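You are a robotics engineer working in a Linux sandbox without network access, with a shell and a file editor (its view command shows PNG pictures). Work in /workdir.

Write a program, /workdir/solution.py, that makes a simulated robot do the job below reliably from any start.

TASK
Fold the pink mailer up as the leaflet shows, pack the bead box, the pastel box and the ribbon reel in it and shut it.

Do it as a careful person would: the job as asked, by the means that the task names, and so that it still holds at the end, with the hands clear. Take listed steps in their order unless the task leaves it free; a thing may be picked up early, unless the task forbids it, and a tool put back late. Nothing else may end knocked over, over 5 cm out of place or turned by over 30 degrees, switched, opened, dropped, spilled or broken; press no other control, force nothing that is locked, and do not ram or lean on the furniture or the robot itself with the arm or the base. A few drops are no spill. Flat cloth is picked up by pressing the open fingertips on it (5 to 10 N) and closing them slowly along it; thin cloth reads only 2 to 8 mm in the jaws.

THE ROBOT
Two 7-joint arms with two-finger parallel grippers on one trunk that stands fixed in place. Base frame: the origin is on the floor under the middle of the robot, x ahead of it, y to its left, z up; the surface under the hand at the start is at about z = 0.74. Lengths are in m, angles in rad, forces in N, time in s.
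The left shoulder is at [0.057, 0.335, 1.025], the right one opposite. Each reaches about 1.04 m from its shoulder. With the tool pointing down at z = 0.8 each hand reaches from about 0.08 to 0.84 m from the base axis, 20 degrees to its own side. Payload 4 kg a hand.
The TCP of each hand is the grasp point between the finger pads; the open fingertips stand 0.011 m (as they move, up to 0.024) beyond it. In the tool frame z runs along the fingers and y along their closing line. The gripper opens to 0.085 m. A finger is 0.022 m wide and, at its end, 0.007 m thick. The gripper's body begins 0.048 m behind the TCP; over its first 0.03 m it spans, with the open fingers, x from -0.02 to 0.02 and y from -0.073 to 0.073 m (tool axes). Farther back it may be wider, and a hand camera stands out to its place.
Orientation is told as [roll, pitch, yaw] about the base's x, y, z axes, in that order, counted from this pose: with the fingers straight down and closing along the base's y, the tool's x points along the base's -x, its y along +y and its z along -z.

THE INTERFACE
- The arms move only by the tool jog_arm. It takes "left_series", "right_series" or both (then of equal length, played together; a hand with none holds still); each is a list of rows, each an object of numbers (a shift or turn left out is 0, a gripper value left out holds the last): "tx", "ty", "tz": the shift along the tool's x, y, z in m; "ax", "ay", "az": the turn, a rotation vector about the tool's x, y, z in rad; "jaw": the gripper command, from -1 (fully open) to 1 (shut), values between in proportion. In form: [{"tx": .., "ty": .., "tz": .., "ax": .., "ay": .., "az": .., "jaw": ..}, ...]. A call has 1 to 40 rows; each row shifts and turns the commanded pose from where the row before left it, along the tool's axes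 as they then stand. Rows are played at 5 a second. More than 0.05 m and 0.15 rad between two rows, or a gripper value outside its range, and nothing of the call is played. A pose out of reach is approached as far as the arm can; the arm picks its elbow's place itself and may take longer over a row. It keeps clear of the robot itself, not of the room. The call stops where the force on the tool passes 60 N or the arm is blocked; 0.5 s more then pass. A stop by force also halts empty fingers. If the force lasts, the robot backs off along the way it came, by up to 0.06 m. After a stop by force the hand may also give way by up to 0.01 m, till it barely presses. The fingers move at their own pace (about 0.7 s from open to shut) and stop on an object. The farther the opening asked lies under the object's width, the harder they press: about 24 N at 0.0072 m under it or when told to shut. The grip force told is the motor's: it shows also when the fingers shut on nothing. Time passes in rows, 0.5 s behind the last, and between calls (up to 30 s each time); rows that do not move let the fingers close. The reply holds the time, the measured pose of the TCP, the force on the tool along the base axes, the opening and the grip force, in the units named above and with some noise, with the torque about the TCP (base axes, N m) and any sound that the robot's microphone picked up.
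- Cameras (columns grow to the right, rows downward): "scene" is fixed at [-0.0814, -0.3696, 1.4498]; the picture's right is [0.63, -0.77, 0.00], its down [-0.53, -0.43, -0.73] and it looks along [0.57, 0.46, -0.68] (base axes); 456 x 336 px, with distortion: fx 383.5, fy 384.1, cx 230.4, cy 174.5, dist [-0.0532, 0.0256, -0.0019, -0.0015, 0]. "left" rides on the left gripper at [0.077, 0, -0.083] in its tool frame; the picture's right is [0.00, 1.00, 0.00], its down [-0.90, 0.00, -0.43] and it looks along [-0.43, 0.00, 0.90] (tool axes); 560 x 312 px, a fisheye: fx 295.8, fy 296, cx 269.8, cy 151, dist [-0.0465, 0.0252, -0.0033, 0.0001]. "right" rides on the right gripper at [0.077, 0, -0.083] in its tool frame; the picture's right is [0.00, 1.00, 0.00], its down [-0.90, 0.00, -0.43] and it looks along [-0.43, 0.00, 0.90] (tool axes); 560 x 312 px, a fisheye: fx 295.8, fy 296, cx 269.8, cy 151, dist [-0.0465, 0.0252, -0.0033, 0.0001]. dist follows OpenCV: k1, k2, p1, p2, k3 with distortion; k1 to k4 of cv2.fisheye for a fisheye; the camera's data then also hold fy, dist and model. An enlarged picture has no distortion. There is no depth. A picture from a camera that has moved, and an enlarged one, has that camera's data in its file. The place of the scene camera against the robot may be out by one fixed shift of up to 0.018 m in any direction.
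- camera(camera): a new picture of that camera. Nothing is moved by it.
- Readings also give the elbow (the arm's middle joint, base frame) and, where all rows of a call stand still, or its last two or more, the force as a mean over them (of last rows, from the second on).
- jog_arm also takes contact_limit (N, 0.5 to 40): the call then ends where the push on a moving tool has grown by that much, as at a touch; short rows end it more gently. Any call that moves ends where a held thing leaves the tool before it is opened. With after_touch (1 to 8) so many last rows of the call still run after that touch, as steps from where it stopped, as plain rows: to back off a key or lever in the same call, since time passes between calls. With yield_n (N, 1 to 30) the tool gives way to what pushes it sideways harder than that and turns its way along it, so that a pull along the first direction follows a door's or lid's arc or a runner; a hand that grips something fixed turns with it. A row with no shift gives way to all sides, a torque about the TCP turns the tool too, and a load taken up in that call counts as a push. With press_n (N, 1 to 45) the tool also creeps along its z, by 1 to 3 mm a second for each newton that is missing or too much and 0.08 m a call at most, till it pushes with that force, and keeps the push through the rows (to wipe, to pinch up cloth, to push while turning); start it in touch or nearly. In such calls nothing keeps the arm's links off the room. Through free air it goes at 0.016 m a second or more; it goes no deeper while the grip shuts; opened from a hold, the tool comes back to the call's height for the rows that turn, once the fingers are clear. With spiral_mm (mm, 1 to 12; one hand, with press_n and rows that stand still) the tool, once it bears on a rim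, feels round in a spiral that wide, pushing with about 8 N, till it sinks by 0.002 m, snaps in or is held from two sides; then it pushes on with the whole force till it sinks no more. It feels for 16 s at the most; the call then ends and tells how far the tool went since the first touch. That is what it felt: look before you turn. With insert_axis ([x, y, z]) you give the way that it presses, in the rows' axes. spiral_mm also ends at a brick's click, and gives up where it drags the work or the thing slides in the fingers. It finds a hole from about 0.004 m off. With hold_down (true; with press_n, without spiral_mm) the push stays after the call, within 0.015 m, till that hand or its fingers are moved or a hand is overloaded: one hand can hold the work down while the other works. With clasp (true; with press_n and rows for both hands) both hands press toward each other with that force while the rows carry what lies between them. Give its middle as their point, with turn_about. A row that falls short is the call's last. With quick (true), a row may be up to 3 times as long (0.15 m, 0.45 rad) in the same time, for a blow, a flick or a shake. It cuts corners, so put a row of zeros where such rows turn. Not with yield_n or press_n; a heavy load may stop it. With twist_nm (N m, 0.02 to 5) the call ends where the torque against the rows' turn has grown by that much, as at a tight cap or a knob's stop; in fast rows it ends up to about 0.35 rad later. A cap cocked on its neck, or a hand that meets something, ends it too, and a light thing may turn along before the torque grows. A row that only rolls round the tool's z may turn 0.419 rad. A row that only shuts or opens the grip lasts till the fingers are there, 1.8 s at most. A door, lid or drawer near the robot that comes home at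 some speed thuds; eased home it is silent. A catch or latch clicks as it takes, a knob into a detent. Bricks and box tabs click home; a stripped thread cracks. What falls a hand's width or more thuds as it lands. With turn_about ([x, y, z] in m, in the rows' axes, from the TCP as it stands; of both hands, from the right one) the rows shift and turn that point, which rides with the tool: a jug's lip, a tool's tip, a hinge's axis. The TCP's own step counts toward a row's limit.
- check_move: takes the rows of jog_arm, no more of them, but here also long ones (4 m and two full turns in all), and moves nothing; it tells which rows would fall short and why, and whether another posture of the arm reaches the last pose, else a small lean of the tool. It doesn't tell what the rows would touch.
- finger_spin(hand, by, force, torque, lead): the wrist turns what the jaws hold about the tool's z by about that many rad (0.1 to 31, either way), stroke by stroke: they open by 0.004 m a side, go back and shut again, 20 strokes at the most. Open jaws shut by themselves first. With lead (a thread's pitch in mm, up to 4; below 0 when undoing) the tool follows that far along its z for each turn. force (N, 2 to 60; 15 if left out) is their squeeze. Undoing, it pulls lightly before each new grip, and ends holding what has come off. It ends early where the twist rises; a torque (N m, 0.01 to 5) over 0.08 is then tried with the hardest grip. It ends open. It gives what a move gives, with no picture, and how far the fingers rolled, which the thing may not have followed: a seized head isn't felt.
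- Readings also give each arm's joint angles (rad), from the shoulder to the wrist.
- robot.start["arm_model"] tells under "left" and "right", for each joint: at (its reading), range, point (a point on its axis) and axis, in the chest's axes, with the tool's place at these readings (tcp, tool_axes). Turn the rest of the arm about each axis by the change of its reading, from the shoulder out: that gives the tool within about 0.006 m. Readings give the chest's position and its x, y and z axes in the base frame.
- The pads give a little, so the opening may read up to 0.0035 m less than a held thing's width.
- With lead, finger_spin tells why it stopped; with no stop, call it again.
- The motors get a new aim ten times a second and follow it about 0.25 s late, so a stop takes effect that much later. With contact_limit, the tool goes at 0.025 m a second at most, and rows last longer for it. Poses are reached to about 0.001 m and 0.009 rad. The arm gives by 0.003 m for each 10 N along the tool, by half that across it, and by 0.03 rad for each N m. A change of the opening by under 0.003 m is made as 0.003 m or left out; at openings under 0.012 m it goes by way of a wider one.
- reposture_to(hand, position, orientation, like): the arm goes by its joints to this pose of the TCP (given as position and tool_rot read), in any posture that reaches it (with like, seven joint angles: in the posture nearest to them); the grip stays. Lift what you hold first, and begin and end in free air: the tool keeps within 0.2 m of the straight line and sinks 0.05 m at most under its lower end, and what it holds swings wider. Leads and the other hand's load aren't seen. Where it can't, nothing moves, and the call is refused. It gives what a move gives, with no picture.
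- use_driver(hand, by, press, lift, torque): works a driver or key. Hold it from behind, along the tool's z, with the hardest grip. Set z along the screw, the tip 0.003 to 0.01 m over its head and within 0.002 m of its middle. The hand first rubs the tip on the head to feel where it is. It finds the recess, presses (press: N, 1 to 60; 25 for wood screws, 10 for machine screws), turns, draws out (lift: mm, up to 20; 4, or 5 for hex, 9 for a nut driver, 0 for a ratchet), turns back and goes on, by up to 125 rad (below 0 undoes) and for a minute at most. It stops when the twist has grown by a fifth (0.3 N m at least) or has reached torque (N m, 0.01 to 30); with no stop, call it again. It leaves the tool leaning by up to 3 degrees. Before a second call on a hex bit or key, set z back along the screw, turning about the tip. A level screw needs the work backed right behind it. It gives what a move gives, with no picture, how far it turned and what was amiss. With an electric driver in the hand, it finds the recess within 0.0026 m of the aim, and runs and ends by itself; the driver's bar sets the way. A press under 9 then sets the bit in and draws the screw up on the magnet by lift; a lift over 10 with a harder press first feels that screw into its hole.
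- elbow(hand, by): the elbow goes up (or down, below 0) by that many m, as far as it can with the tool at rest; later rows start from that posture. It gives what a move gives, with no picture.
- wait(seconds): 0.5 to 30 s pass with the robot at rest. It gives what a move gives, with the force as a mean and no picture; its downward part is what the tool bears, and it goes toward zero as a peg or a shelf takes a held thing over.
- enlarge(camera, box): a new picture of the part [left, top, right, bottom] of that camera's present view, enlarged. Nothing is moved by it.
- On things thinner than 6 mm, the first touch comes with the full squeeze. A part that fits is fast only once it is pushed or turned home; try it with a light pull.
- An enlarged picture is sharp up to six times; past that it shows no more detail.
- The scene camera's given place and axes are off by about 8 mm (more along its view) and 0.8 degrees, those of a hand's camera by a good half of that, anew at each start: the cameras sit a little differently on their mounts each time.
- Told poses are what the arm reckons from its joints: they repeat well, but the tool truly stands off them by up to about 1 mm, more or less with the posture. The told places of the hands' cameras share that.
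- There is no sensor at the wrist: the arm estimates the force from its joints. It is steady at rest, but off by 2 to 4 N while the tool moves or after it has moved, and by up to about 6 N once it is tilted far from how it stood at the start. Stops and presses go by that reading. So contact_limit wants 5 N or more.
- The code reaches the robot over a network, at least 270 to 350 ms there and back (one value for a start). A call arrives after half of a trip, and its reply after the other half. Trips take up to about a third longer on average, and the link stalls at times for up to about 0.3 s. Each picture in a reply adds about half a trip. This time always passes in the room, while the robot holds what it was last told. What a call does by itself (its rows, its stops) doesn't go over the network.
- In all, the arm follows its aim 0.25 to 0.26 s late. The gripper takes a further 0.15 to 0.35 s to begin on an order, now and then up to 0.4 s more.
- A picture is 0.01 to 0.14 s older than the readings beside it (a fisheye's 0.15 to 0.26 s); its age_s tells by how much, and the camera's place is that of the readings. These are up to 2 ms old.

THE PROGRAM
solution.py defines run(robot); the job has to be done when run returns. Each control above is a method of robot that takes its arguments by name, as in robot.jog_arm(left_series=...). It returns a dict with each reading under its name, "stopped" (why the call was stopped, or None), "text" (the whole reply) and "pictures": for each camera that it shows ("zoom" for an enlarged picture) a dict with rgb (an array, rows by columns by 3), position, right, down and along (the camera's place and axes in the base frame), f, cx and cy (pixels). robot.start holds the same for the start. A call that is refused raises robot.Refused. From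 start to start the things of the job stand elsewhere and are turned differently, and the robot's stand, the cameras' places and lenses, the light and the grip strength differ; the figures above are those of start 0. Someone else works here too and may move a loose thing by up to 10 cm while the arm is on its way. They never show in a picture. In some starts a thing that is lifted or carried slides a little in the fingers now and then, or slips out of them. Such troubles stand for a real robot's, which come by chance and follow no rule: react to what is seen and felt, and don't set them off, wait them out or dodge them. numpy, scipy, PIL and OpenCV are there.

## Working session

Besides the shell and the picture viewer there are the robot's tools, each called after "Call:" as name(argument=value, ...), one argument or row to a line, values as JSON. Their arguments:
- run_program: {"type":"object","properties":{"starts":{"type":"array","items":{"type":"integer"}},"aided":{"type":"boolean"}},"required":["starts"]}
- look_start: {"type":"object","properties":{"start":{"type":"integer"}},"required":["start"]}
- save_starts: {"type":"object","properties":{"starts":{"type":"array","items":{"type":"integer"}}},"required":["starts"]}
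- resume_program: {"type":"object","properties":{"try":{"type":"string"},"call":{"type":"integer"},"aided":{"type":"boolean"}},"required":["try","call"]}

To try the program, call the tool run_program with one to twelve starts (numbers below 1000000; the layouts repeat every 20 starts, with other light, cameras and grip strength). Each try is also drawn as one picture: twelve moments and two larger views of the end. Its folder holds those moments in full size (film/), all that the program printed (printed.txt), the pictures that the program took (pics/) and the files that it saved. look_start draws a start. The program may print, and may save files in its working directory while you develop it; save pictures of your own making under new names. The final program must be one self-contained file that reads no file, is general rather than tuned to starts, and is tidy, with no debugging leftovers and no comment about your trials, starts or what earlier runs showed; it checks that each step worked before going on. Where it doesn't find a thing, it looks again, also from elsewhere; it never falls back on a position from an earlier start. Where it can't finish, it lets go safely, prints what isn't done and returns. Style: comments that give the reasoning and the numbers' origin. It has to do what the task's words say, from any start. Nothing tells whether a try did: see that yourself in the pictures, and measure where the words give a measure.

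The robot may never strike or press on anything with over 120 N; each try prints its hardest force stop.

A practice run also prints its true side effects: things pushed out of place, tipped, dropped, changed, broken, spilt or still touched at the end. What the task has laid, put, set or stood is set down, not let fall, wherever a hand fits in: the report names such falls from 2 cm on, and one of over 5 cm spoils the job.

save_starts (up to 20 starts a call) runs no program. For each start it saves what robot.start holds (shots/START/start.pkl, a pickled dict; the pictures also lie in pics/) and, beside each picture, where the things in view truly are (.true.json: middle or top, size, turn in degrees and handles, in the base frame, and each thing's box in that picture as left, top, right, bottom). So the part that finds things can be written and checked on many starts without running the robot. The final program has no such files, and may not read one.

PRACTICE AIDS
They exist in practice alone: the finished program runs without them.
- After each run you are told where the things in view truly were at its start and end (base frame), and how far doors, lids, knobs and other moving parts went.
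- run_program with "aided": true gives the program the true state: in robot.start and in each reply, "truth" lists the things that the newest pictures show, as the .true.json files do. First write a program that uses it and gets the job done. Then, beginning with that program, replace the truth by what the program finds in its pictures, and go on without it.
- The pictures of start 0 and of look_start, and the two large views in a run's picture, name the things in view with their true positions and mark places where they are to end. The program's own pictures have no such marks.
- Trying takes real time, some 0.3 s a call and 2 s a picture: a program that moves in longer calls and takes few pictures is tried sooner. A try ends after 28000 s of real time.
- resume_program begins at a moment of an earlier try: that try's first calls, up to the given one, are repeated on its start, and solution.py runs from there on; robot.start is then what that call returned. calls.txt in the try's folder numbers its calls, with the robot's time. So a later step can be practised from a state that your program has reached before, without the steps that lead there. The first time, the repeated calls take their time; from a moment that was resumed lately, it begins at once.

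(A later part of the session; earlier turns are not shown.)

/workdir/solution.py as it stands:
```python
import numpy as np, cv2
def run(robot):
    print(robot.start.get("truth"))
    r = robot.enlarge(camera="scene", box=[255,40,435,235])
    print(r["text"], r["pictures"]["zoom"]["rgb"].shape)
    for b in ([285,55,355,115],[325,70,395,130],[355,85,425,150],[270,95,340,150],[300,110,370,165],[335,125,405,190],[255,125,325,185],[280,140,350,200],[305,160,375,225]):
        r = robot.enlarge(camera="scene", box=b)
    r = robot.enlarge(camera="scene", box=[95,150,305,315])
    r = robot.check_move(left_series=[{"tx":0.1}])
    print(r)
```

```bash
cd /workdir; ls runs/002_start19 runs/002_start19/pics; cat runs/002_start19/calls.txt; cut -c1-1500 runs/002_start19/printed.txt | sed -n 2,60p; python3 -c "
import cv2,glob,numpy as np
f=sorted(glob.glob('runs/002_start19/pics/*zoom*.png'))
print([cv2.imread(x).shape for x in f])
ims=[cv2.resize(cv2.imread(x),(520,450)) for x in f[1:10]]
cv2.imwrite('dev/leaf.png',np.vstack([np.hstack(ims[i*3:i*3+3]) for i in range(3)]))
"
```

```text
runs/002_start19:
calls.txt
film
film.png
pics
printed.txt
solution.py

runs/002_start19/pics:
000_left.json
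000_left.png
000_right.json
000_right.png
000_scene.json
000_scene.png
001_zoom.json
001_zoom.png
002_zoom.json
002_zoom.png
003_zoom.json
003_zoom.png
004_zoom.json
004_zoom.png
005_zoom.json
005_zoom.png
006_zoom.json
006_zoom.png
007_zoom.json
007_zoom.png
008_zoom.json
008_zoom.png
009_zoom.json
009_zoom.png
010_zoom.json
010_zoom.png
011_zoom.json
011_zoom.png
1 0.2 s enlarge
2 0.7 s enlarge
3 1.2 s enlarge
4 1.7 s enlarge
5 2.2 s enlarge
6 2.7 s enlarge
7 3.2 s enlarge
8 3.7 s enlarge
9 4.2 s enlarge
10 4.6 s enlarge
11 5.1 s enlarge
12 5.6 s check_move
1.69 times; it has an f, cx and cy of its own (334, 456, 3)
{'stopped': None, 'text': 'every row is in reach', 'every row is in reach': '', 'truth': [{'name': 'pink mailer', 'centre': [0.339, 0.018, 0.741], 'size': [0.186, 0.118, 0.003], 'yaw': -99.0, 'tilt': 0, 'foot_top_z': [0.74, 0.743]}, {'name': 'bead box', 'centre': [0.622, -0.233, 0.749], 'size': [0.056, 0.042, 0.018], 'yaw': 69.0, 'tilt': 0, 'foot_top_z': [0.74, 0.758]}, {'name': 'pink mailer inside', 'top': [0.343, 0.017, 0.743], 'size': [0.142, 0.091], 'yaw': -99.0}, {'name': 'pastel box', 'centre': [0.629, 0.24, 0.748], 'size': [0.07, 0.04, 0.017], 'yaw': 63.0, 'tilt': 0, 'foot_top_z': [0.74, 0.757]}, {'name': 'ribbon reel', 'centre': [0.487, -0.266, 0.749], 'size': [0.05, 0.05, 0.018], 'yaw': 142.0, 'tilt': 0, 'foot_top_z': [0.74, 0.758]}, {'name': 'pink mailer left lid wing', 'centre': [0.534, 0.092, 0.741], 'handles': [[0.55, 0.112, 0.741]], 'moves': 'turns', 'axis': [0.99, -0.16, 0.0], 'pivot': [0.528, 0.069, 0.741], 'now': 0.0, 'shut_open': [90.0, 0.0]}, {'name': 'pink mailer left back ear', 'centre': [0.446, 0.117, 0.741], 'handles': [[0.446, 0.139, 0.741]], 'moves': 'turns', 'axis': [0.99, -0.16, 0.0], 'pivot': [0.444, 0.091, 0.741], 'now': 0.0, 'shut_open':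 [90.0, 0.0]}, {'name': 'pink mailer left wall top', 'centre': [0.366, 0.175, 0.741], 'moves': 'turns', 'axis': [0.99, -0.16, 0.0], 'pivot': [0.365, 0.172, 0.741], 'now': 0.0, 'shut_open': [90.0, 0.0]}, {'name': 'pink mailer left inner wall', 'centre': [0.371, 0.209, 0.741], 'handles': [[0.375, 0.232, 0.741]], 'mo
[(334, 456, 3), (334, 456, 3), (334, 456, 3), (334, 456, 3), (334, 456, 3), (334, 456, 3), (334, 456, 3), (334, 456, 3), (334, 456, 3), (334, 456, 3), (334, 456, 3)]
```

View /workdir/dev/leaf.png

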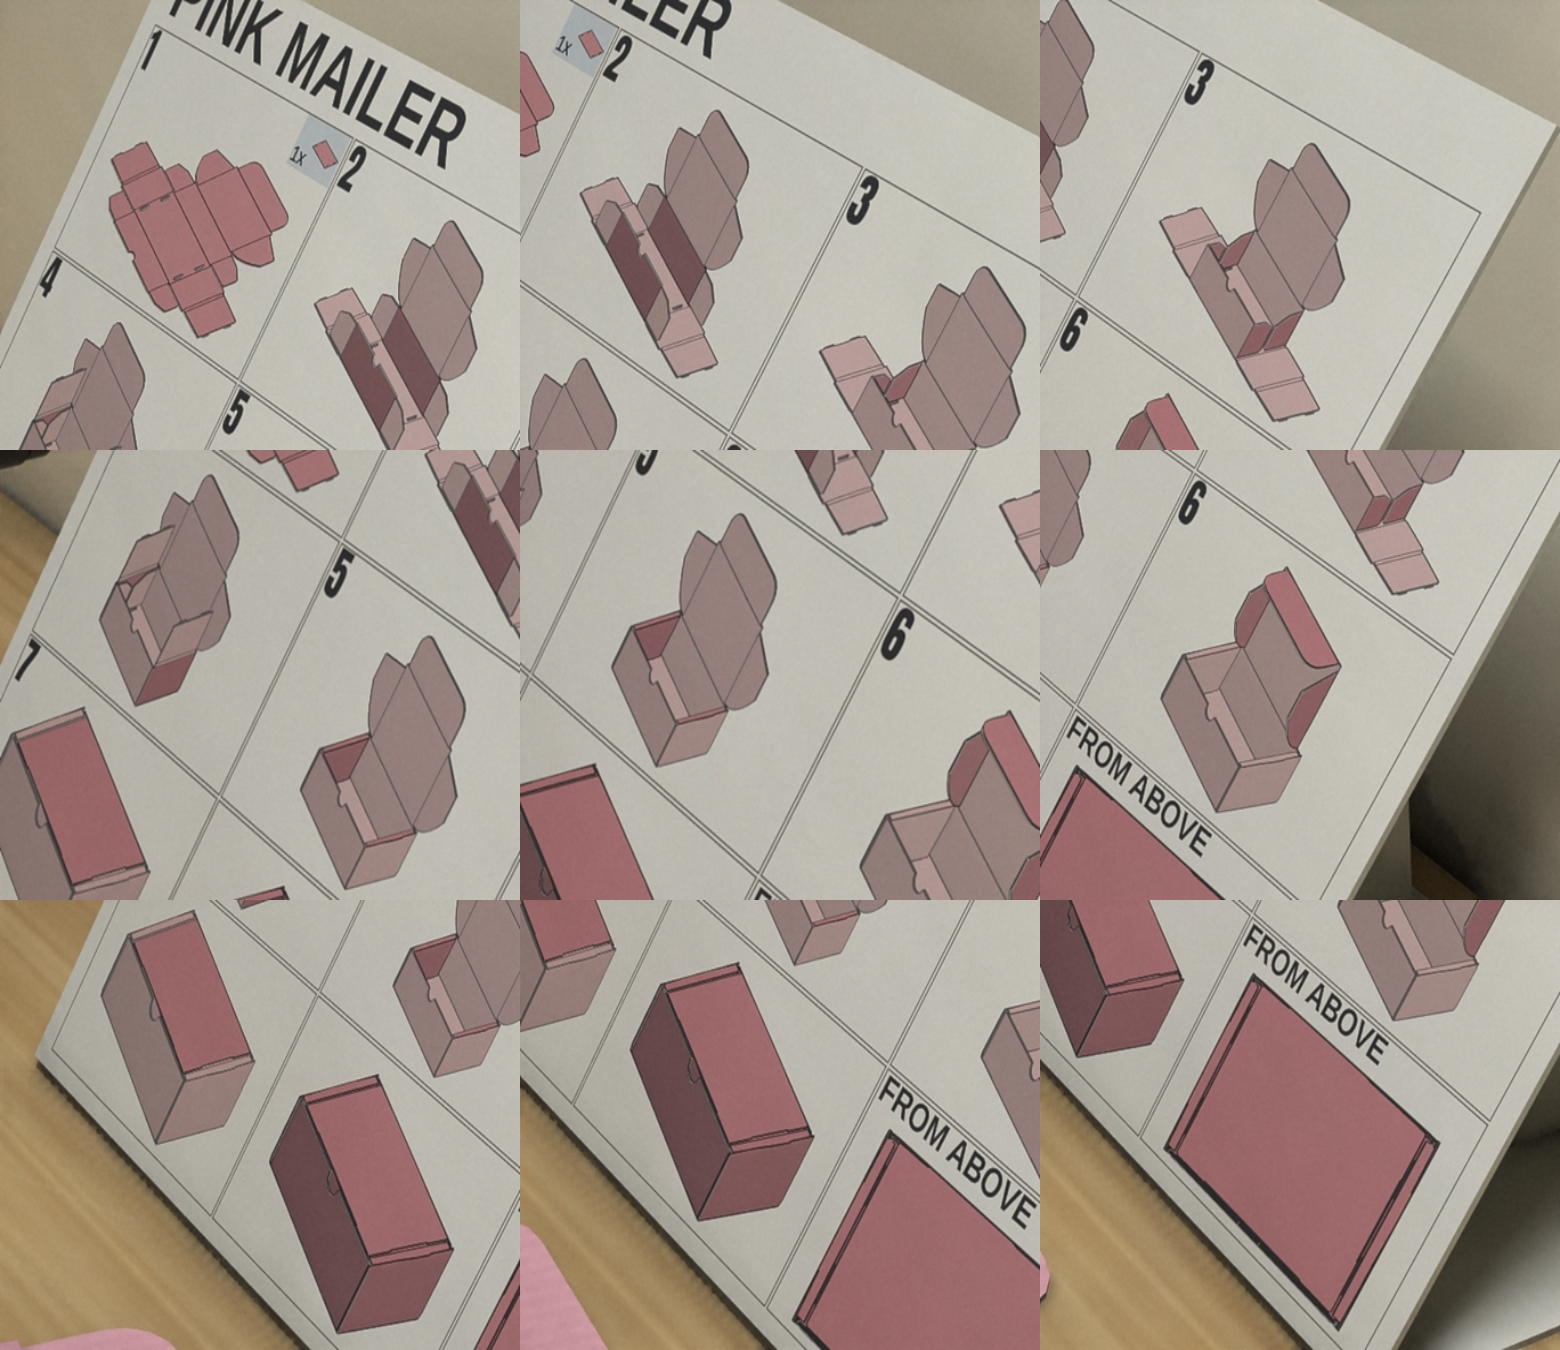

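```bash
cd /workdir; cat > dev/geo.py <<'EOF'
import json,glob,numpy as np,collections
acc=collections.defaultdict(lambda: collections.defaultdict(list))
for i in range(20):
    th={}
    for f in glob.glob(f'/workdir/shots/{i}/pics/*.true.json'):
        for t in json.load(open(f))['things']: th[t['name']]=t
    m=th['pink mailer']; c=np.array(m['centre']); a=np.radians(m['yaw']+90)
    R=np.array([[np.cos(a),-np.sin(a),0],[np.sin(a),np.cos(a),0],[0,0,1]])
    for n,t in th.items():
        if 'mailer' not in n or 'leaflet' in n: continue
        for k in ('centre','pivot','top'):
            if k in t: acc[n][k].append(R.T@(np.array(t[k])-c))
        if 'handles' in t: acc[n]['h'].append(R.T@(np.array(t['handles'][0])-c))
        if 'axis' in t: acc[n]['axis'].append(R.T@np.array(t['axis'])/1000)
for n in sorted(acc):
    print(n[12:].ljust(18),'  '.join(f"{k} {np.round(np.mean(v,0)*1000,1)} n={len(v)}" for k,v in acc[n].items()))
EOF
python3 dev/geo.py; python3 -c "
import cv2
im=cv2.imread('/workdir/runs/002_start19/pics/011_zoom.png'); cv2.imwrite('/workdir/dev/a.png',cv2.resize(im,None,fx=2.5,fy=2.5,interpolation=cv2.INTER_CUBIC))"
```

```text
                   centre [0. 0. 0.] n=20
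back wall          centre [90.6  0.1  0. ] n=13  pivot [58.8  0.1  0. ] n=13  axis [-0. -1.  0.] n=13
front wall         centre [-90.2  -0.    0. ] n=6  pivot [-58.8   0.1   0. ] n=6  axis [-0.  1.  0.] n=6
inside             top [4.1 0.1 2. ] n=20
left back ear      centre [ 89.1 116.3   0. ] n=18  pivot [91.1 90.   0. ] n=18  h [ 85.1 136.9   0. ] n=18  axis [1. 0. 0.] n=18
left front ear     centre [-89.3 116.3   0. ] n=13  pivot [-91.4  90.    0. ] n=13  h [-85.3 137.    0. ] n=13  axis [1. 0. 0.] n=13
left inner wall    centre [-1.000e-01  1.943e+02  0.000e+00] n=19  pivot [ -0.2 163.1   0. ] n=19  h [-2.000e-01  2.175e+02  0.000e+00] n=19  axis [1. 0. 0.] n=19
left lid wing      centre [180.  105.6   0. ] n=14  pivot [177.8  82.2   0. ] n=14  h [192.1 128.2   0. ] n=14  axis [1. 0. 0.] n=14
left outer wall    centre [  0. 125.   0.] n=19  pivot [-0.  93.4  0. ] n=19  axis [1. 0. 0.] n=19
left wall top      centre [ -0.  159.9   0. ] n=19  pivot [-1.000e-01  1.564e+02  0.000e+00] n=19  axis [1. 0. 0.] n=19
lid                centre [179.5   0.2   0. ] n=14  pivot [122.    0.2   0. ] n=14  axis [ 0. -1.  0.] n=14
right back ear     centre [  89.2 -116.1    0. ] n=13  pivot [ 91.5 -89.8   0. ] n=13  h [  85.4 -136.7    0. ] n=13  axis [-1. -0.  0.] n=13
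right front ear    centre [ -88.7 -116.4    0. ] n=6  pivot [-91.1 -89.9   0. ] n=6  h [ -84.8 -137.1    0. ] n=6  axis [-1. -0.  0.] n=6
right inner wall   centre [-1.00e-01 -1.94e+02  0.00e+00] n=17  pivot [  -0.  -163.1    0. ] n=17  h [-1.000e-01 -2.173e+02  0.000e+00] n=17  axis [-1. -0.  0.] n=17
right lid wing     centre [ 180.2 -105.2    0. ] n=10  pivot [177.8 -81.9   0. ] n=10  h [ 192.2 -127.9    0. ] n=10  axis [-1. -0.  0.] n=10
right outer wall   centre [   0.3 -125.     0. ] n=9  pivot [  0.1 -93.2   0. ] n=9  axis [-1. -0.  0.] n=9
right wall top     centre [ 1.000e-01 -1.599e+02  0.000e+00] n=16  pivot [   0.  -156.2    0. ] n=16  axis [-1. -0.  0.] n=16
tuck flap          centre [2.644e+02 1.000e-01 0.000e+00] n=4  pivot [2.361e+02 1.000e-01 0.000e+00] n=4  h [284.6   0.    0. ] n=4  axis [ 0. -1.  0.] n=4
```

View /workdir/dev/a.png

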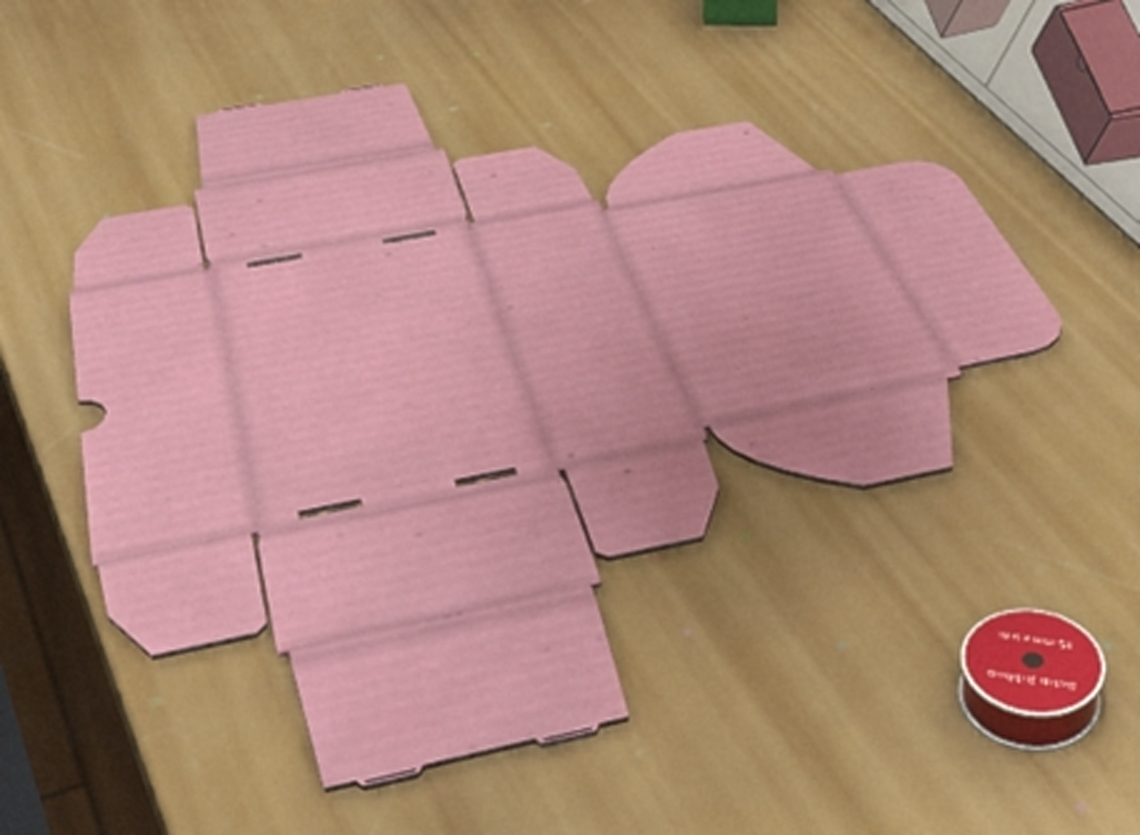

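```bash
cd /workdir; pip list 2>/dev/null | head -30; cat > dev/lib0.py <<'EOF'
import numpy as np, cv2, pickle
from scipy.spatial.transform import Rotation as Rot
np.set_printoptions(precision=4, suppress=True, linewidth=160)
R0 = np.diag([-1.0, 1.0, -1.0])
D = np.pi/180
def V(*a): return np.array(a, float)
def unit(v): v=np.asarray(v,float); return v/np.linalg.norm(v)
def rot(axis, ang): return Rot.from_rotvec(unit(axis)*ang).as_matrix()
def rz(a): return rot([0,0,1],a)
def frame(z, y):
    z=unit(z); y=unit(np.asarray(y,float)-z*np.dot(y,z)); return np.column_stack([np.cross(y,z),y,z])
def tiplen(gap):
    # fingertip beyond TCP
    return 0.024-0.013*(gap/0.085)**2
def jaw_of(gap): return float(np.clip(1-2*gap/0.085,-1,1))
class Bot:
    def __init__(s, robot):
        s.r=robot; s.truth={}; s.jaw={}
        s.take(robot.start)
        for h in ('left','right'): s.jaw[h]=jaw_of(s.gap[h]) if s.gap[h]>0.002 else 1.0
    def take(s, r):
        s.last=r
        if 'left_position' in r:
            s.p={h:np.array(r[h+'_position']) for h in ('left','right')}
            s.R={h:Rot.from_euler('xyz',r[h+'_tool_rot']).as_matrix()@R0 for h in ('left','right')}
            s.f={h:np.array(r[h+'_force']) for h in ('left','right')}
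            s.gap={h:r[h+'_finger_gap'] for h in ('left','right')}
            s.q={h:np.array(r[h+'_joint angles']) for h in ('left','right')}
        s.seen=set()
        for t in r.get('truth') or []:
            s.truth[t['name']]=t; s.seen.add(t['name'])
        return r
    def rows(s, h, way, n):
        p,R=s.p[h],s.R[h]; out=[]
        for (p1,R1,j),k in zip(way,n):
            w=Rot.from_matrix(R.T@R1).as_rotvec(); d=(p1-p)/k
            for i in range(k):
                t=R.T@d
                row=dict(tx=t[0],ty=t[1],tz=t[2],ax=w[0]/k,ay=w[1]/k,az=w[2]/k)
                if j is not None: row['jaw']=j
                out.append({a:float(b) for a,b in row.items()})
                R=R@Rot.from_rotvec(w/k).as_matrix()
            p=p1
        return out
    def move(s, ways, step=0.04, turn=0.13, **kw):
        ways={h:[(np.asarray(w[0],float),w[1],w[2] if len(w)>2 else None) for w in way] for h,way in ways.items()}
        m=max(len(w) for w in ways.values()); n=[1]*m
        for h,way in ways.items():
            way+= [way[-1]]*(m-len(way))
            p,R=s.p[h],s.R[h]
            for i,(p1,R1,j) in enumerate(way):
                n[i]=max(n[i],int(np.ceil(np.linalg.norm(p1-p)/step)),int(np.ceil(Rot.from_matrix(R.T@R1).magnitude()/turn))); p,R=p1,R1
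        rows={h:s.rows(h,way,n) for h,way in ways.items()}
        for i in range(0,sum(n),40):
            r=s.take(s.r.jog_arm(**{h+'_series':x[i:i+40] for h,x in rows.items()},**kw))
            if r['stopped']:
                print('  stopped:',r['stopped']); break
        s.err={h:s.p[h]-way[-1][0] for h,way in ways.items()}
        return r
    def mailer(s):
        m=s.truth['pink mailer']; a=(m['yaw']+90)*D
        return np.array([m['centre'][0],m['centre'][1],0.74]), rz(a)
    def angles(s):
        m=s.truth['pink mailer']
        ab=lambda n:''.join(w[0] for w in n[12:].split()).upper()
        return f"M {m['centre']} y{m['yaw']} t{m['tilt']} | "+' '.join(f"{ab(n)}{t['now']:.0f}" for n,t in sorted(s.truth.items()) if 'now' in t and n in s.seen and 'mailer' in n and abs(t['now'])>0.4)
    def log(s, tag, h):
        print(f"{tag} t={s.last.get('clock')} err {s.err.get(h,0)*1000} f {s.f[h]} gap {s.gap[h]} | {s.angles()}")
EOF
cat > dev/e1.py <<'EOF'
def run(robot):
    b=Bot(robot)
    c,M=b.mailer()
    W=lambda x,y,z: c+M@V(x,y,z)/1000
    def tip(p,R,gap=0): return p-R[:,2]*tiplen(gap)
    Rr=M@frame(V(0,np.sin(20*D),-np.cos(20*D)),V(0,1,0))
    Rl=M@frame(V(0,-np.sin(5*D),-np.cos(5*D)),V(0,1,0))
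    r=b.move({'right':[(tip(W(0,-20,60),Rr),Rr,1)],'left':[(tip(W(0,245,60),Rl),Rl,1)]})
    print(r['text']); print(list(r['pictures']), b.err)
    r=b.move({'right':[(tip(W(0,-20,15),Rr),Rr,1)],'left':[(tip(W(0,245,15),Rl),Rl,1)]}); print(b.err)
    r=b.move({'right':[(tip(W(0,-20,-10),Rr),Rr,1)]},step=0.002,contact_limit=6); b.log('touch','right'); print(r['text'].split('left_pos')[0], b.p['right'])
    r=b.take(robot.jog_arm(right_series=[{}]*5,press_n=12,hold_down=True)); b.log('press','right'); print(r['text'].split('left_pos')[0],b.p['right'])
    r=b.move({'left':[(tip(W(0,245,-10),Rl),Rl,1)]},step=0.002,contact_limit=6); b.log('touch','left'); print(b.p['left'])
    p=b.p['left']+V(0,0,0.001)
    for k in range(4):
        r=b.move({'left':[(b.p['left']+V(0,0,0.0005),Rl,1)]}); b.log('up','left'); print(b.p['left'])
    robot.enlarge(camera='scene',box=[120,100,330,310])
    robot.camera(camera='left'); robot.camera(camera='right')
EOF
cat dev/lib0.py dev/e1.py > solution.py
```

```text
(no output)
```

Call:
run_program(
  starts=[11],
  aided=true,
)

```text
start 11: the program ran to its end; ended at 17 s after 12 calls; force stops 0; side effects: order box is still touched; picture: runs/003_start11/film.png
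truly, at the start (base frame, m): pink mailer middle [0.406, 0.041, 0.741], turned -82.0 degrees; bead box middle [0.427, -0.313, 0.749], turned 42.0 degrees; pink mailer inside top [0.41, 0.041, 0.743], turned -82.0 degrees; pastel box middle [0.556, 0.334, 0.748], turned -3.0 degrees; ribbon reel middle [0.589, -0.267, 0.749], turned 51.0 degrees; pink mailer left back ear middle [0.479, 0.168, 0.741], turned to 0.0 degrees (shut 90.0, open 0.0); pink mailer left lid wing middle [0.57, 0.169, 0.741], turned to 0.0 degrees (shut 90.0, open 0.0); pink mailer left outer wall middle [0.389, 0.165, 0.741], turned to -0.0 degrees (shut 90.0, open 0.0); pink mailer left wall top middle [0.385, 0.199, 0.741], turned to 0.0 degrees (shut 90.0, open 0.0); pink mailer left inner wall middle [0.38, 0.233, 0.741], turned to 0.0 degrees (shut 90.0, open 0.0); pink mailer back wall middle [0.495, 0.053, 0.741], turned to -0.0 degrees (shut 90.0, open 0.0); pink mailer lid middle [0.584, 0.064, 0.741], turned to -0.0 degrees (shut 90.0, open 0.0); pink mailer tuck flap middle [0.668, 0.076, 0.741], turned to -0.0 degrees (shut 90.0, open 0.0); pink mailer right inner wall middle [0.431, -0.152, 0.741], turned to 0.0 degrees (shut 90.0, open 0.0); pink mailer left front ear middle [0.302, 0.144, 0.741], turned to -0.0 degrees (shut 90.0, open 0.0); pink mailer right wall top middle [0.427, -0.118, 0.741], turned to 0.0 degrees (shut 90.0, open 0.0)
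truly, at the end (base frame, m): pink mailer middle [0.406, 0.042, 0.741], turned -82.0 degrees; bead box middle [0.427, -0.313, 0.749], turned 42.0 degrees; pink mailer inside top [0.41, 0.042, 0.743], turned -82.0 degrees; pastel box middle [0.556, 0.334, 0.748], turned -3.0 degrees; pink mailer left inner wall middle [0.38, 0.234, 0.741], turned to -0.0 degrees (shut 90.0, open 0.0); pink mailer left wall top middle [0.385, 0.2, 0.741], turned to -0.0 degrees (shut 90.0, open 0.0); pink mailer back wall middle [0.496, 0.053, 0.741], turned to 0.0 degrees (shut 90.0, open 0.0); pink mailer front wall middle [0.316, 0.03, 0.742], turned to 0.0 degrees (shut 90.0, open 0.0); pink mailer right outer wall middle [0.422, -0.082, 0.741], turned to 0.0 degrees (shut 90.0, open 0.0); pink mailer left outer wall middle [0.389, 0.166, 0.741], turned to 0.0 degrees (shut 90.0, open 0.0); pink mailer right back ear middle [0.509, -0.062, 0.742], turned to 0.0 degrees (shut 90.0, open 0.0); pink mailer right front ear middle [0.333, -0.085, 0.742], turned to 0.0 degrees (shut 90.0, open 0.0); pink mailer right wall top middle [0.427, -0.117, 0.741], turned to -0.0 degrees (shut 90.0, open 0.0); pink mailer left front ear middle [0.302, 0.145, 0.742], turned to 0.0 degrees (shut 90.0, open 0.0); pink mailer left back ear middle [0.479, 0.168, 0.742], turned to 0.0 degrees (shut 90.0, open 0.0); pink mailer right inner wall middle [0.431, -0.151, 0.742], turned to -0.0 degrees (shut 90.0, open 0.0)
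truly, parts that move: pink mailer left back ear turns from 90 (shut) to 0 (open) degrees: 0 at the start, 0 to 0 on the way, 0 at the end; pink mailer left lid wing turns from 90 (shut) to 0 (open) degrees: 0 at the start, 0 to 0 on the way, 0 at the end; pink mailer left outer wall turns from 90 (shut) to 0 (open) degrees: -0 at the start, -0 to -0 on the way, 0 at the end; pink mailer left wall top turns from 90 (shut) to 0 (open) degrees: 0 at the start, 0 to 0 on the way, -0 at the end; pink mailer left inner wall turns from 90 (shut) to 0 (open) degrees: 0 at the start, 0 to 0 on the way, -0 at the end; pink mailer back wall turns from 90 (shut) to 0 (open) degrees: -0 at the start, -0 to -0 on the way, 0 at the end; pink mailer lid turns from 90 (shut) to 0 (open) degrees: -0 at the start, -0 to -0 on the way, -0 at the end; pink mailer tuck flap turns from 90 (shut) to 0 (open) degrees: -0 at the start, -0 to -0 on the way, -0 at the end
clock: 2.7
left_position: [0.3711, 0.2858, 0.8236]
left_tool_rot: [-0.086, 0.003, 0.142]
left_force: [1.3, 0.9, 2.9]
left_torque: [-0.02, 0.05, -0.17]
left_finger_gap: 0.0
left_gripper_force: 33.1
left_joint angles: [-0.361, 0.471, -0.543, 2.25, 0.335, 0.485, 2.574]
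left_elbow: [0.2339, 0.4021, 1.4009]
right_position: [0.4093, 0.0136, 0.8226]
right_tool_rot: [0.349, 0.003, 0.142]
right_force: [0.6, 0.3, 1.2]
right_torque: [0.01, -0.1, 0.02]
right_finger_gap: 0.0
right_gripper_force: 33.8
right_joint angles: [0.007, 0.857, -0.92, 1.845, 0.646, 0.59, 2.101]
right_elbow: [0.3749, -0.336, 1.3039]
left joints allow a turn about the tool's z of: [1.396, -6.283]
right joints allow a turn about the tool's z of: [6.283, -1.396]
chest position: [-0.0001, -0.0001, 1.0249]
chest axes: [[1.0, 0.0, 0.0], [0.0, 1.0, 0.0001], [0.0, -0.0001, 1.0]]
[] {'right': array([-0.0006,  0.0005,  0.    ]), 'left': array([-0.0005,  0.0001, -0.0003])}
{'right': array([ 0.0005, -0.0003,  0.    ]), 'left': array([ 0.0005, -0.0006,  0.0002])}
  stopped: stopped in row 9 (right hand): the force on the tool changed by as much as was asked; the commanded pose now lies on the row's line, as far along as the tool got
touch t=6.5 err [ 0.6741 -0.166  14.1474] f [ 1.3 -1.9  2.3] gap 0.0 | M [0.406, 0.041, 0.741] y-82.0 t0 | 
clock: 6.5
 [0.4106 0.0129 0.7667]
press t=8.3 err [ 0.6741 -0.166  14.1474] f [-0.9 -5.3 11.6] gap 0.0 | M [0.406, 0.041, 0.741] y-82.0 t0 | 
clock: 8.3
 [0.4109 0.0142 0.7656]
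  stopped: stopped in row 11 (left hand): the force on the tool changed by as much as was asked; the commanded pose now lies on the row's line, as far along as the tool got
touch t=11.2 err [-0.3115 -0.6871 10.0913] f [0.4 0.3 2.2] gap 0.0 | M [0.406, 0.042, 0.741] y-82.0 t0 | 
[0.3713 0.285  0.764 ]
up t=12.4 err [ 0.3  0.  -0.1] f [-0.6  0.3  0.6] gap 0.0 | M [0.406, 0.042, 0.741] y-82.0 t0 | 
[0.3716 0.285  0.7644]
up t=13.4 err [ 0.   0.9 -0.1] f [ 1.2 -0.1  1.3] gap 0.0 | M [0.406, 0.042, 0.741] y-82.0 t0 | 
[0.3716 0.2859 0.7648]
up t=14.4 err [ 0.  -0.7  0.5] f [2.2 0.6 0.9] gap 0.0 | M [0.406, 0.042, 0.741] y-82.0 t0 | 
[0.3716 0.2852 0.7658]
up t=15.4 err [-0.2  0.  -0.4] f [1.7 0.7 1.3] gap 0.0 | M [0.406, 0.042, 0.741] y-82.0 t0 | 
[0.3714 0.2852 0.7659]
```

```bash
cd /workdir; ls runs/003_start11/pics runs/003_start11/film; python3 -c "
import cv2,glob,numpy as np
d='runs/003_start11/pics/'
f=sorted(glob.glob(d+'*.png'))[3:]
ims=[cv2.imread(x) for x in f]
cv2.imwrite('dev/a.png',np.hstack([cv2.resize(ims[0],(852,624),interpolation=cv2.INTER_CUBIC),np.vstack(ims[1:])]))
print(cv2.imread('runs/003_start11/film.png').shape)"
```

```text
runs/003_start11/film:
00_0s.png
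01_0s.png
02_6s.png
03_6s.png
04_6s.png
05_6s.png
06_12s.png
07_12s.png
08_12s.png
09_12s.png
10_17s.png
11_17s.png

runs/003_start11/pics:
000_left.json
000_left.png
000_right.json
000_right.png
000_scene.json
000_scene.png
012_zoom.json
012_zoom.png
013_left.json
013_left.png
014_right.json
014_right.png
(1000, 1280, 3)
```

View /workdir/dev/a.png

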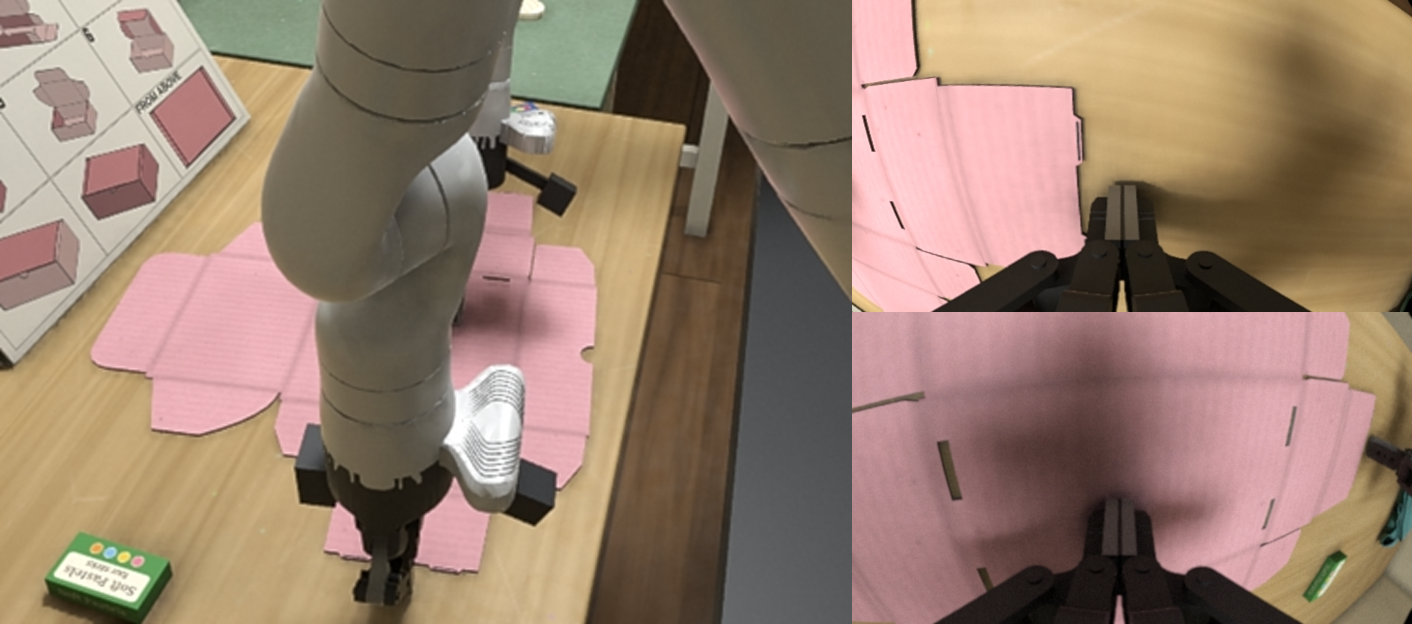

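View /workdir/runs/003_start11/film.png

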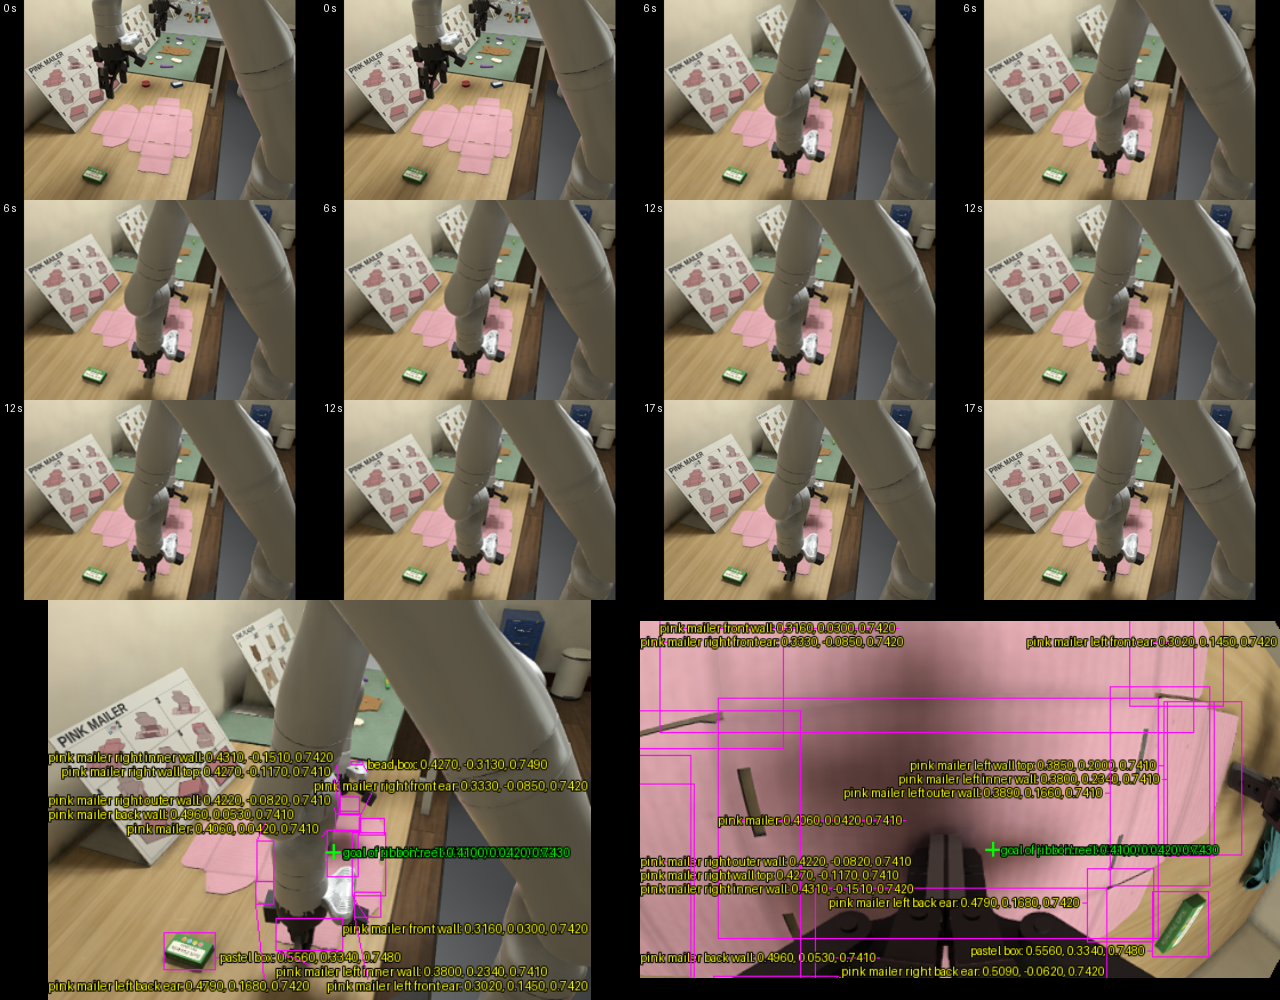

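```bash
cd /workdir; cat > dev/e2.py <<'EOF'
def run(robot):
    b=Bot(robot)
    c,M=b.mailer()
    W=lambda x,y,z: c+M@V(x,y,z)/1000
    def tip(p,R,gap=0): return p-R[:,2]*tiplen(gap)
    pics={}
    # overhead
    Rc=M@frame(V(-0.43,0,-0.9),V(0,1,0))
    cam=V(0.077,0,-0.083)
    b.move({'left':[(W(60,0,400)-Rc@cam,Rc,-1)],'right':[(V(0.45,-0.4,1.0),R0,-1)]})
    r=robot.camera(camera='left'); pics['top']=r['pictures']['left']
    for i,bx in enumerate(([100,0,300,112],[240,0,440,112],[80,70,280,182],[260,70,460,182],[170,150,390,274])):
        r=robot.enlarge(camera='left',box=bx); pics[f'z{i}']=r['pictures']['zoom']
    # gripper portraits: the right camera looks level at the left hand
    Rr=frame(V(0,0.9,-0.43),V(-1,0,0))
    print(Rr@V(-0.43,0,0.9))
    P=V(0.45,0.15,0.95)
    Rr=frame(V(0,0.9,0.0),V(1,0,0)); 
    a=Rr@V(-0.43,0,0.9); print(a)
    Rr=frame(V(0,np.cos(25.5*D),-np.sin(25.5*D)),V(-1,0,0)); a=Rr@V(-0.43,0,0.9); print(a)
    if abs(a[2])>0.1: Rr=frame(V(0,np.cos(25.5*D),np.sin(25.5*D)),V(-1,0,0)); a=Rr@V(-0.43,0,0.9); print(a)
    b.move({'left':[(P,R0,1)],'right':[(P+V(0,-0.36,0.07)-Rr@cam,Rr,-1)]}); print(b.err,b.q)
    for k,(yaw,j) in enumerate(((0,1),(90,1),(90,-1),(90,0.2))):
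        b.move({'left':[(P,rz(yaw*D)@R0,j)]*3}); print(b.err,b.gap)
        r=robot.camera(camera='right'); pics[f'g{k}']=r['pictures']['right']; pics[f'g{k}']['tcp']=(b.p['left'],b.R['left'])
        r=robot.enlarge(camera='right',box=[170,40,370,260]); pics[f'gz{k}']=r['pictures']['zoom']
    pickle.dump((pics,c,M),open('pics.pkl','wb'))
EOF
cat dev/lib0.py dev/e2.py > solution.py
```

```text
(no output)
```

Call:
run_program(
  starts=[11],
  aided=true,
)

```text
start 11: the program ran to its end; ended at 20 s after 20 calls; force stops 0; side effects: none; picture: runs/004_start11/film.png
truly, at the start (base frame, m): pink mailer middle [0.406, 0.041, 0.741], turned -82.0 degrees; bead box middle [0.427, -0.313, 0.749], turned 42.0 degrees; pink mailer inside top [0.41, 0.041, 0.743], turned -82.0 degrees; pastel box middle [0.556, 0.334, 0.748], turned -3.0 degrees; ribbon reel middle [0.589, -0.267, 0.749], turned 51.0 degrees; pink mailer left back ear middle [0.479, 0.168, 0.741], turned to 0.0 degrees (shut 90.0, open 0.0); pink mailer left lid wing middle [0.57, 0.169, 0.741], turned to 0.0 degrees (shut 90.0, open 0.0); pink mailer left outer wall middle [0.389, 0.165, 0.741], turned to -0.0 degrees (shut 90.0, open 0.0); pink mailer left wall top middle [0.385, 0.199, 0.741], turned to 0.0 degrees (shut 90.0, open 0.0); pink mailer left inner wall middle [0.38, 0.233, 0.741], turned to 0.0 degrees (shut 90.0, open 0.0); pink mailer back wall middle [0.495, 0.053, 0.741], turned to -0.0 degrees (shut 90.0, open 0.0); pink mailer lid middle [0.584, 0.064, 0.741], turned to -0.0 degrees (shut 90.0, open 0.0); pink mailer tuck flap middle [0.668, 0.076, 0.741], turned to -0.0 degrees (shut 90.0, open 0.0); pink mailer right inner wall middle [0.431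, -0.152, 0.741], turned to 0.0 degrees (shut 90.0, open 0.0); pink mailer left front ear middle [0.302, 0.144, 0.741], turned to -0.0 degrees (shut 90.0, open 0.0); pink mailer right wall top middle [0.427, -0.118, 0.741], turned to 0.0 degrees (shut 90.0, open 0.0)
truly, at the end (base frame, m): pink mailer middle [0.406, 0.041, 0.741], turned -82.0 degrees; bead box middle [0.427, -0.313, 0.749], turned 42.0 degrees; pink mailer inside top [0.41, 0.041, 0.743], turned -82.0 degrees; pastel box middle [0.556, 0.334, 0.748], turned -3.0 degrees; ribbon reel middle [0.589, -0.267, 0.749], turned 51.0 degrees; pink mailer left back ear middle [0.479, 0.168, 0.741], turned to 0.0 degrees (shut 90.0, open 0.0); pink mailer left outer wall middle [0.389, 0.165, 0.741], turned to -0.0 degrees (shut 90.0, open 0.0); pink mailer left wall top middle [0.385, 0.199, 0.741], turned to 0.0 degrees (shut 90.0, open 0.0); pink mailer back wall middle [0.495, 0.053, 0.741], turned to -0.0 degrees (shut 90.0, open 0.0); pink mailer left inner wall middle [0.38, 0.233, 0.741], turned to 0.0 degrees (shut 90.0, open 0.0); pink mailer left lid wing middle [0.57, 0.169, 0.741], turned to 0.0 degrees (shut 90.0, open 0.0); pink mailer left front ear middle [0.302, 0.144, 0.741], turned to -0.0 degrees (shut 90.0, open 0.0); pink mailer lid middle [0.584, 0.064, 0.741], turned to -0.0 degrees (shut 90.0, open 0.0); pink mailer front wall middle [0.316, 0.029, 0.741], turned to 0.0 degrees (shut 90.0, open 0.0); pink mailer right back ear middle [0.509, -0.063, 0.741], turned to 0.0 degrees (shut 90.0, open 0.0); pink mailer tuck flap middle [0.668, 0.076, 0.741], turned to -0.0 degrees (shut 90.0, open 0.0)
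truly, parts that move: pink mailer left back ear turns from 90 (shut) to 0 (open) degrees: 0 at the start, 0 to 0 on the way, 0 at the end; pink mailer left lid wing turns from 90 (shut) to 0 (open) degrees: 0 at the start, 0 to 0 on the way, 0 at the end; pink mailer left outer wall turns from 90 (shut) to 0 (open) degrees: -0 at the start, -0 to -0 on the way, -0 at the end; pink mailer left wall top turns from 90 (shut) to 0 (open) degrees: 0 at the start, 0 to 0 on the way, 0 at the end; pink mailer left inner wall turns from 90 (shut) to 0 (open) degrees: 0 at the start, 0 to 0 on the way, 0 at the end; pink mailer back wall turns from 90 (shut) to 0 (open) degrees: -0 at the start, -0 to -0 on the way, -0 at the end; pink mailer lid turns from 90 (shut) to 0 (open) degrees: -0 at the start, -0 to -0 on the way, -0 at the end; pink mailer tuck flap turns from 90 (shut) to 0 (open) degrees: -0 at the start, -0 to -0 on the way, -0 at the end
[0.     0.9974 0.    ]
[ 0.    0.9  -0.43]
[0.     0.9974 0.0007]
{'left': array([-0.0006,  0.0001, -0.0001]), 'right': array([-0.0007, -0.0117, -0.0022])} {'left': array([-0.009,  0.461, -0.63 ,  1.691,  0.295,  1.091,  2.431]), 'right': array([-0.15 ,  1.92 , -3.058,  1.958,  1.475,  1.97 ,  3.061])}
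{'left': array([ 0.0003,  0.0002, -0.0001])} {'left': 0.0, 'right': 0.0853}
{'left': array([ 0.0003, -0.0007,  0.0002])} {'left': 0.0, 'right': 0.0853}
{'left': array([-0.0001,  0.0003, -0.0011])} {'left': 0.0853, 'right': 0.0853}
{'left': array([-0.0001,  0.    ,  0.0004])} {'left': 0.0338, 'right': 0.0853}
```

```bash
cd /workdir; cat > dev/cam.py <<'EOF'
import numpy as np, cv2
def project(pic, P):
    P=np.asarray(P,float); sh=P.shape[:-1]; P=P.reshape(-1,3)-pic['position']
    x,y,z=P@pic['right'],P@pic['down'],P@pic['along']
    m=pic.get('model'); d=pic.get('dist')
    if m=='fisheye':
        r=np.hypot(x,y); t=np.arctan2(r,z); td=t*(1+d[0]*t**2+d[1]*t**4+d[2]*t**6+d[3]*t**8); s=td/np.maximum(r,1e-12); u,v=x*s,y*s
    else:
        u,v=x/z,y/z
        if d is not None and m=='radial':
            r2=u*u+v*v; k=1+d[0]*r2+d[1]*r2**2+d[4]*r2**3
            u,v=u*k+2*d[2]*u*v+d[3]*(r2+2*u*u), v*k+d[2]*(r2+2*v*v)+2*d[3]*u*v
    return np.stack([pic['f']*u+pic['cx'],pic.get('fy',pic['f'])*v+pic['cy']],-1).reshape(sh+(2,))
def ortho(pic,o,ex,ey,xr,yr,s):
    X,Y=np.meshgrid(np.arange(xr[0],xr[1],1/s),np.arange(yr[1],yr[0],-1/s))
    uv=project(pic,o+(X[...,None]*ex+Y[...,None]*ey)/1000).astype(np.float32)
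    return cv2.remap(pic['rgb'][:,:,::-1].copy(),uv[...,0],uv[...,1],cv2.INTER_CUBIC)
def grid(im,xr,yr,s,d=20,col=(255,255,0)):
    o=im.copy()
    for x in range(int(np.ceil(xr[0]/d))*d,int(xr[1]),d):
        u=int((x-xr[0])*s); cv2.line(o,(u,0),(u,im.shape[0]),col,1); cv2.putText(im,str(x),(u+1,10),0,0.35,(0,0,255)); cv2.putText(o,str(x),(u+1,10),0,0.35,(0,0,255))
    for y in range(int(np.ceil(yr[0]/d))*d,int(yr[1]),d):
        v=int((yr[1]-y)*s); cv2.line(o,(0,v),(im.shape[1],v),col,1); cv2.putText(im,str(y),(1,v-1),0,0.35,(0,0,255)); cv2.putText(o,str(y),(1,v-1),0,0.35,(0,0,255))
    return cv2.addWeighted(im,0.7,o,0.3,0)
EOF
python3 -c "
import sys; sys.path.insert(0,'dev')
from cam import *; import pickle
pics,c,M=pickle.load(open('runs/004_start11/pics.pkl','rb'))
print({k:v for k,v in pics['z0'].items() if k!='rgb'},pics['z0']['rgb'].shape)
xr=(-140,320);yr=(-245,245);s=2.4
o=c+[0,0,.003]
im=ortho(pics['top'],o,M[:,0],M[:,1],xr,yr,s)
for i in range(5):
    z=ortho(pics[f'z{i}'],o,M[:,0],M[:,1],xr,yr,s); m=cv2.erode((z.sum(2)>0).astype(np.uint8),np.ones((7,7)))>0; im[m]=z[m]
cv2.imwrite('dev/a.png',grid(im,xr,yr,s))
out=[]
for k in range(4):
    p,R=pics[f'g{k}']['tcp']
    xr=(-110,110);yr=(-40,200);s=2
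    g=ortho(pics[f'g{k}'],p,np.array([1,0,0.]),np.array([0,0,1.]),xr,yr,s)
    z=ortho(pics[f'gz{k}'],p,np.array([1,0,0.]),np.array([0,0,1.]),xr,yr,s); m=cv2.erode((z.sum(2)>0).astype(np.uint8),np.ones((7,7)))>0; g[m]=z[m]
    g=(255*(g/255.)**0.6).astype(np.uint8)
    out.append(grid(g,xr,yr,s))
cv2.imwrite('dev/b.png',np.hstack(out))
"
```

```text
{'position': array([0.4649, 0.05  , 1.1391]), 'right': array([-1.395e-01,  9.902e-01,  1.000e-04]), 'down': array([9.902e-01, 1.395e-01, 7.000e-04]), 'along': array([ 7.e-04,  2.e-04, -1.e+00]), 'f': 652.1, 'cx': 485.4, 'cy': 539.1, 'age_s': 0.212} (560, 560, 3)
```

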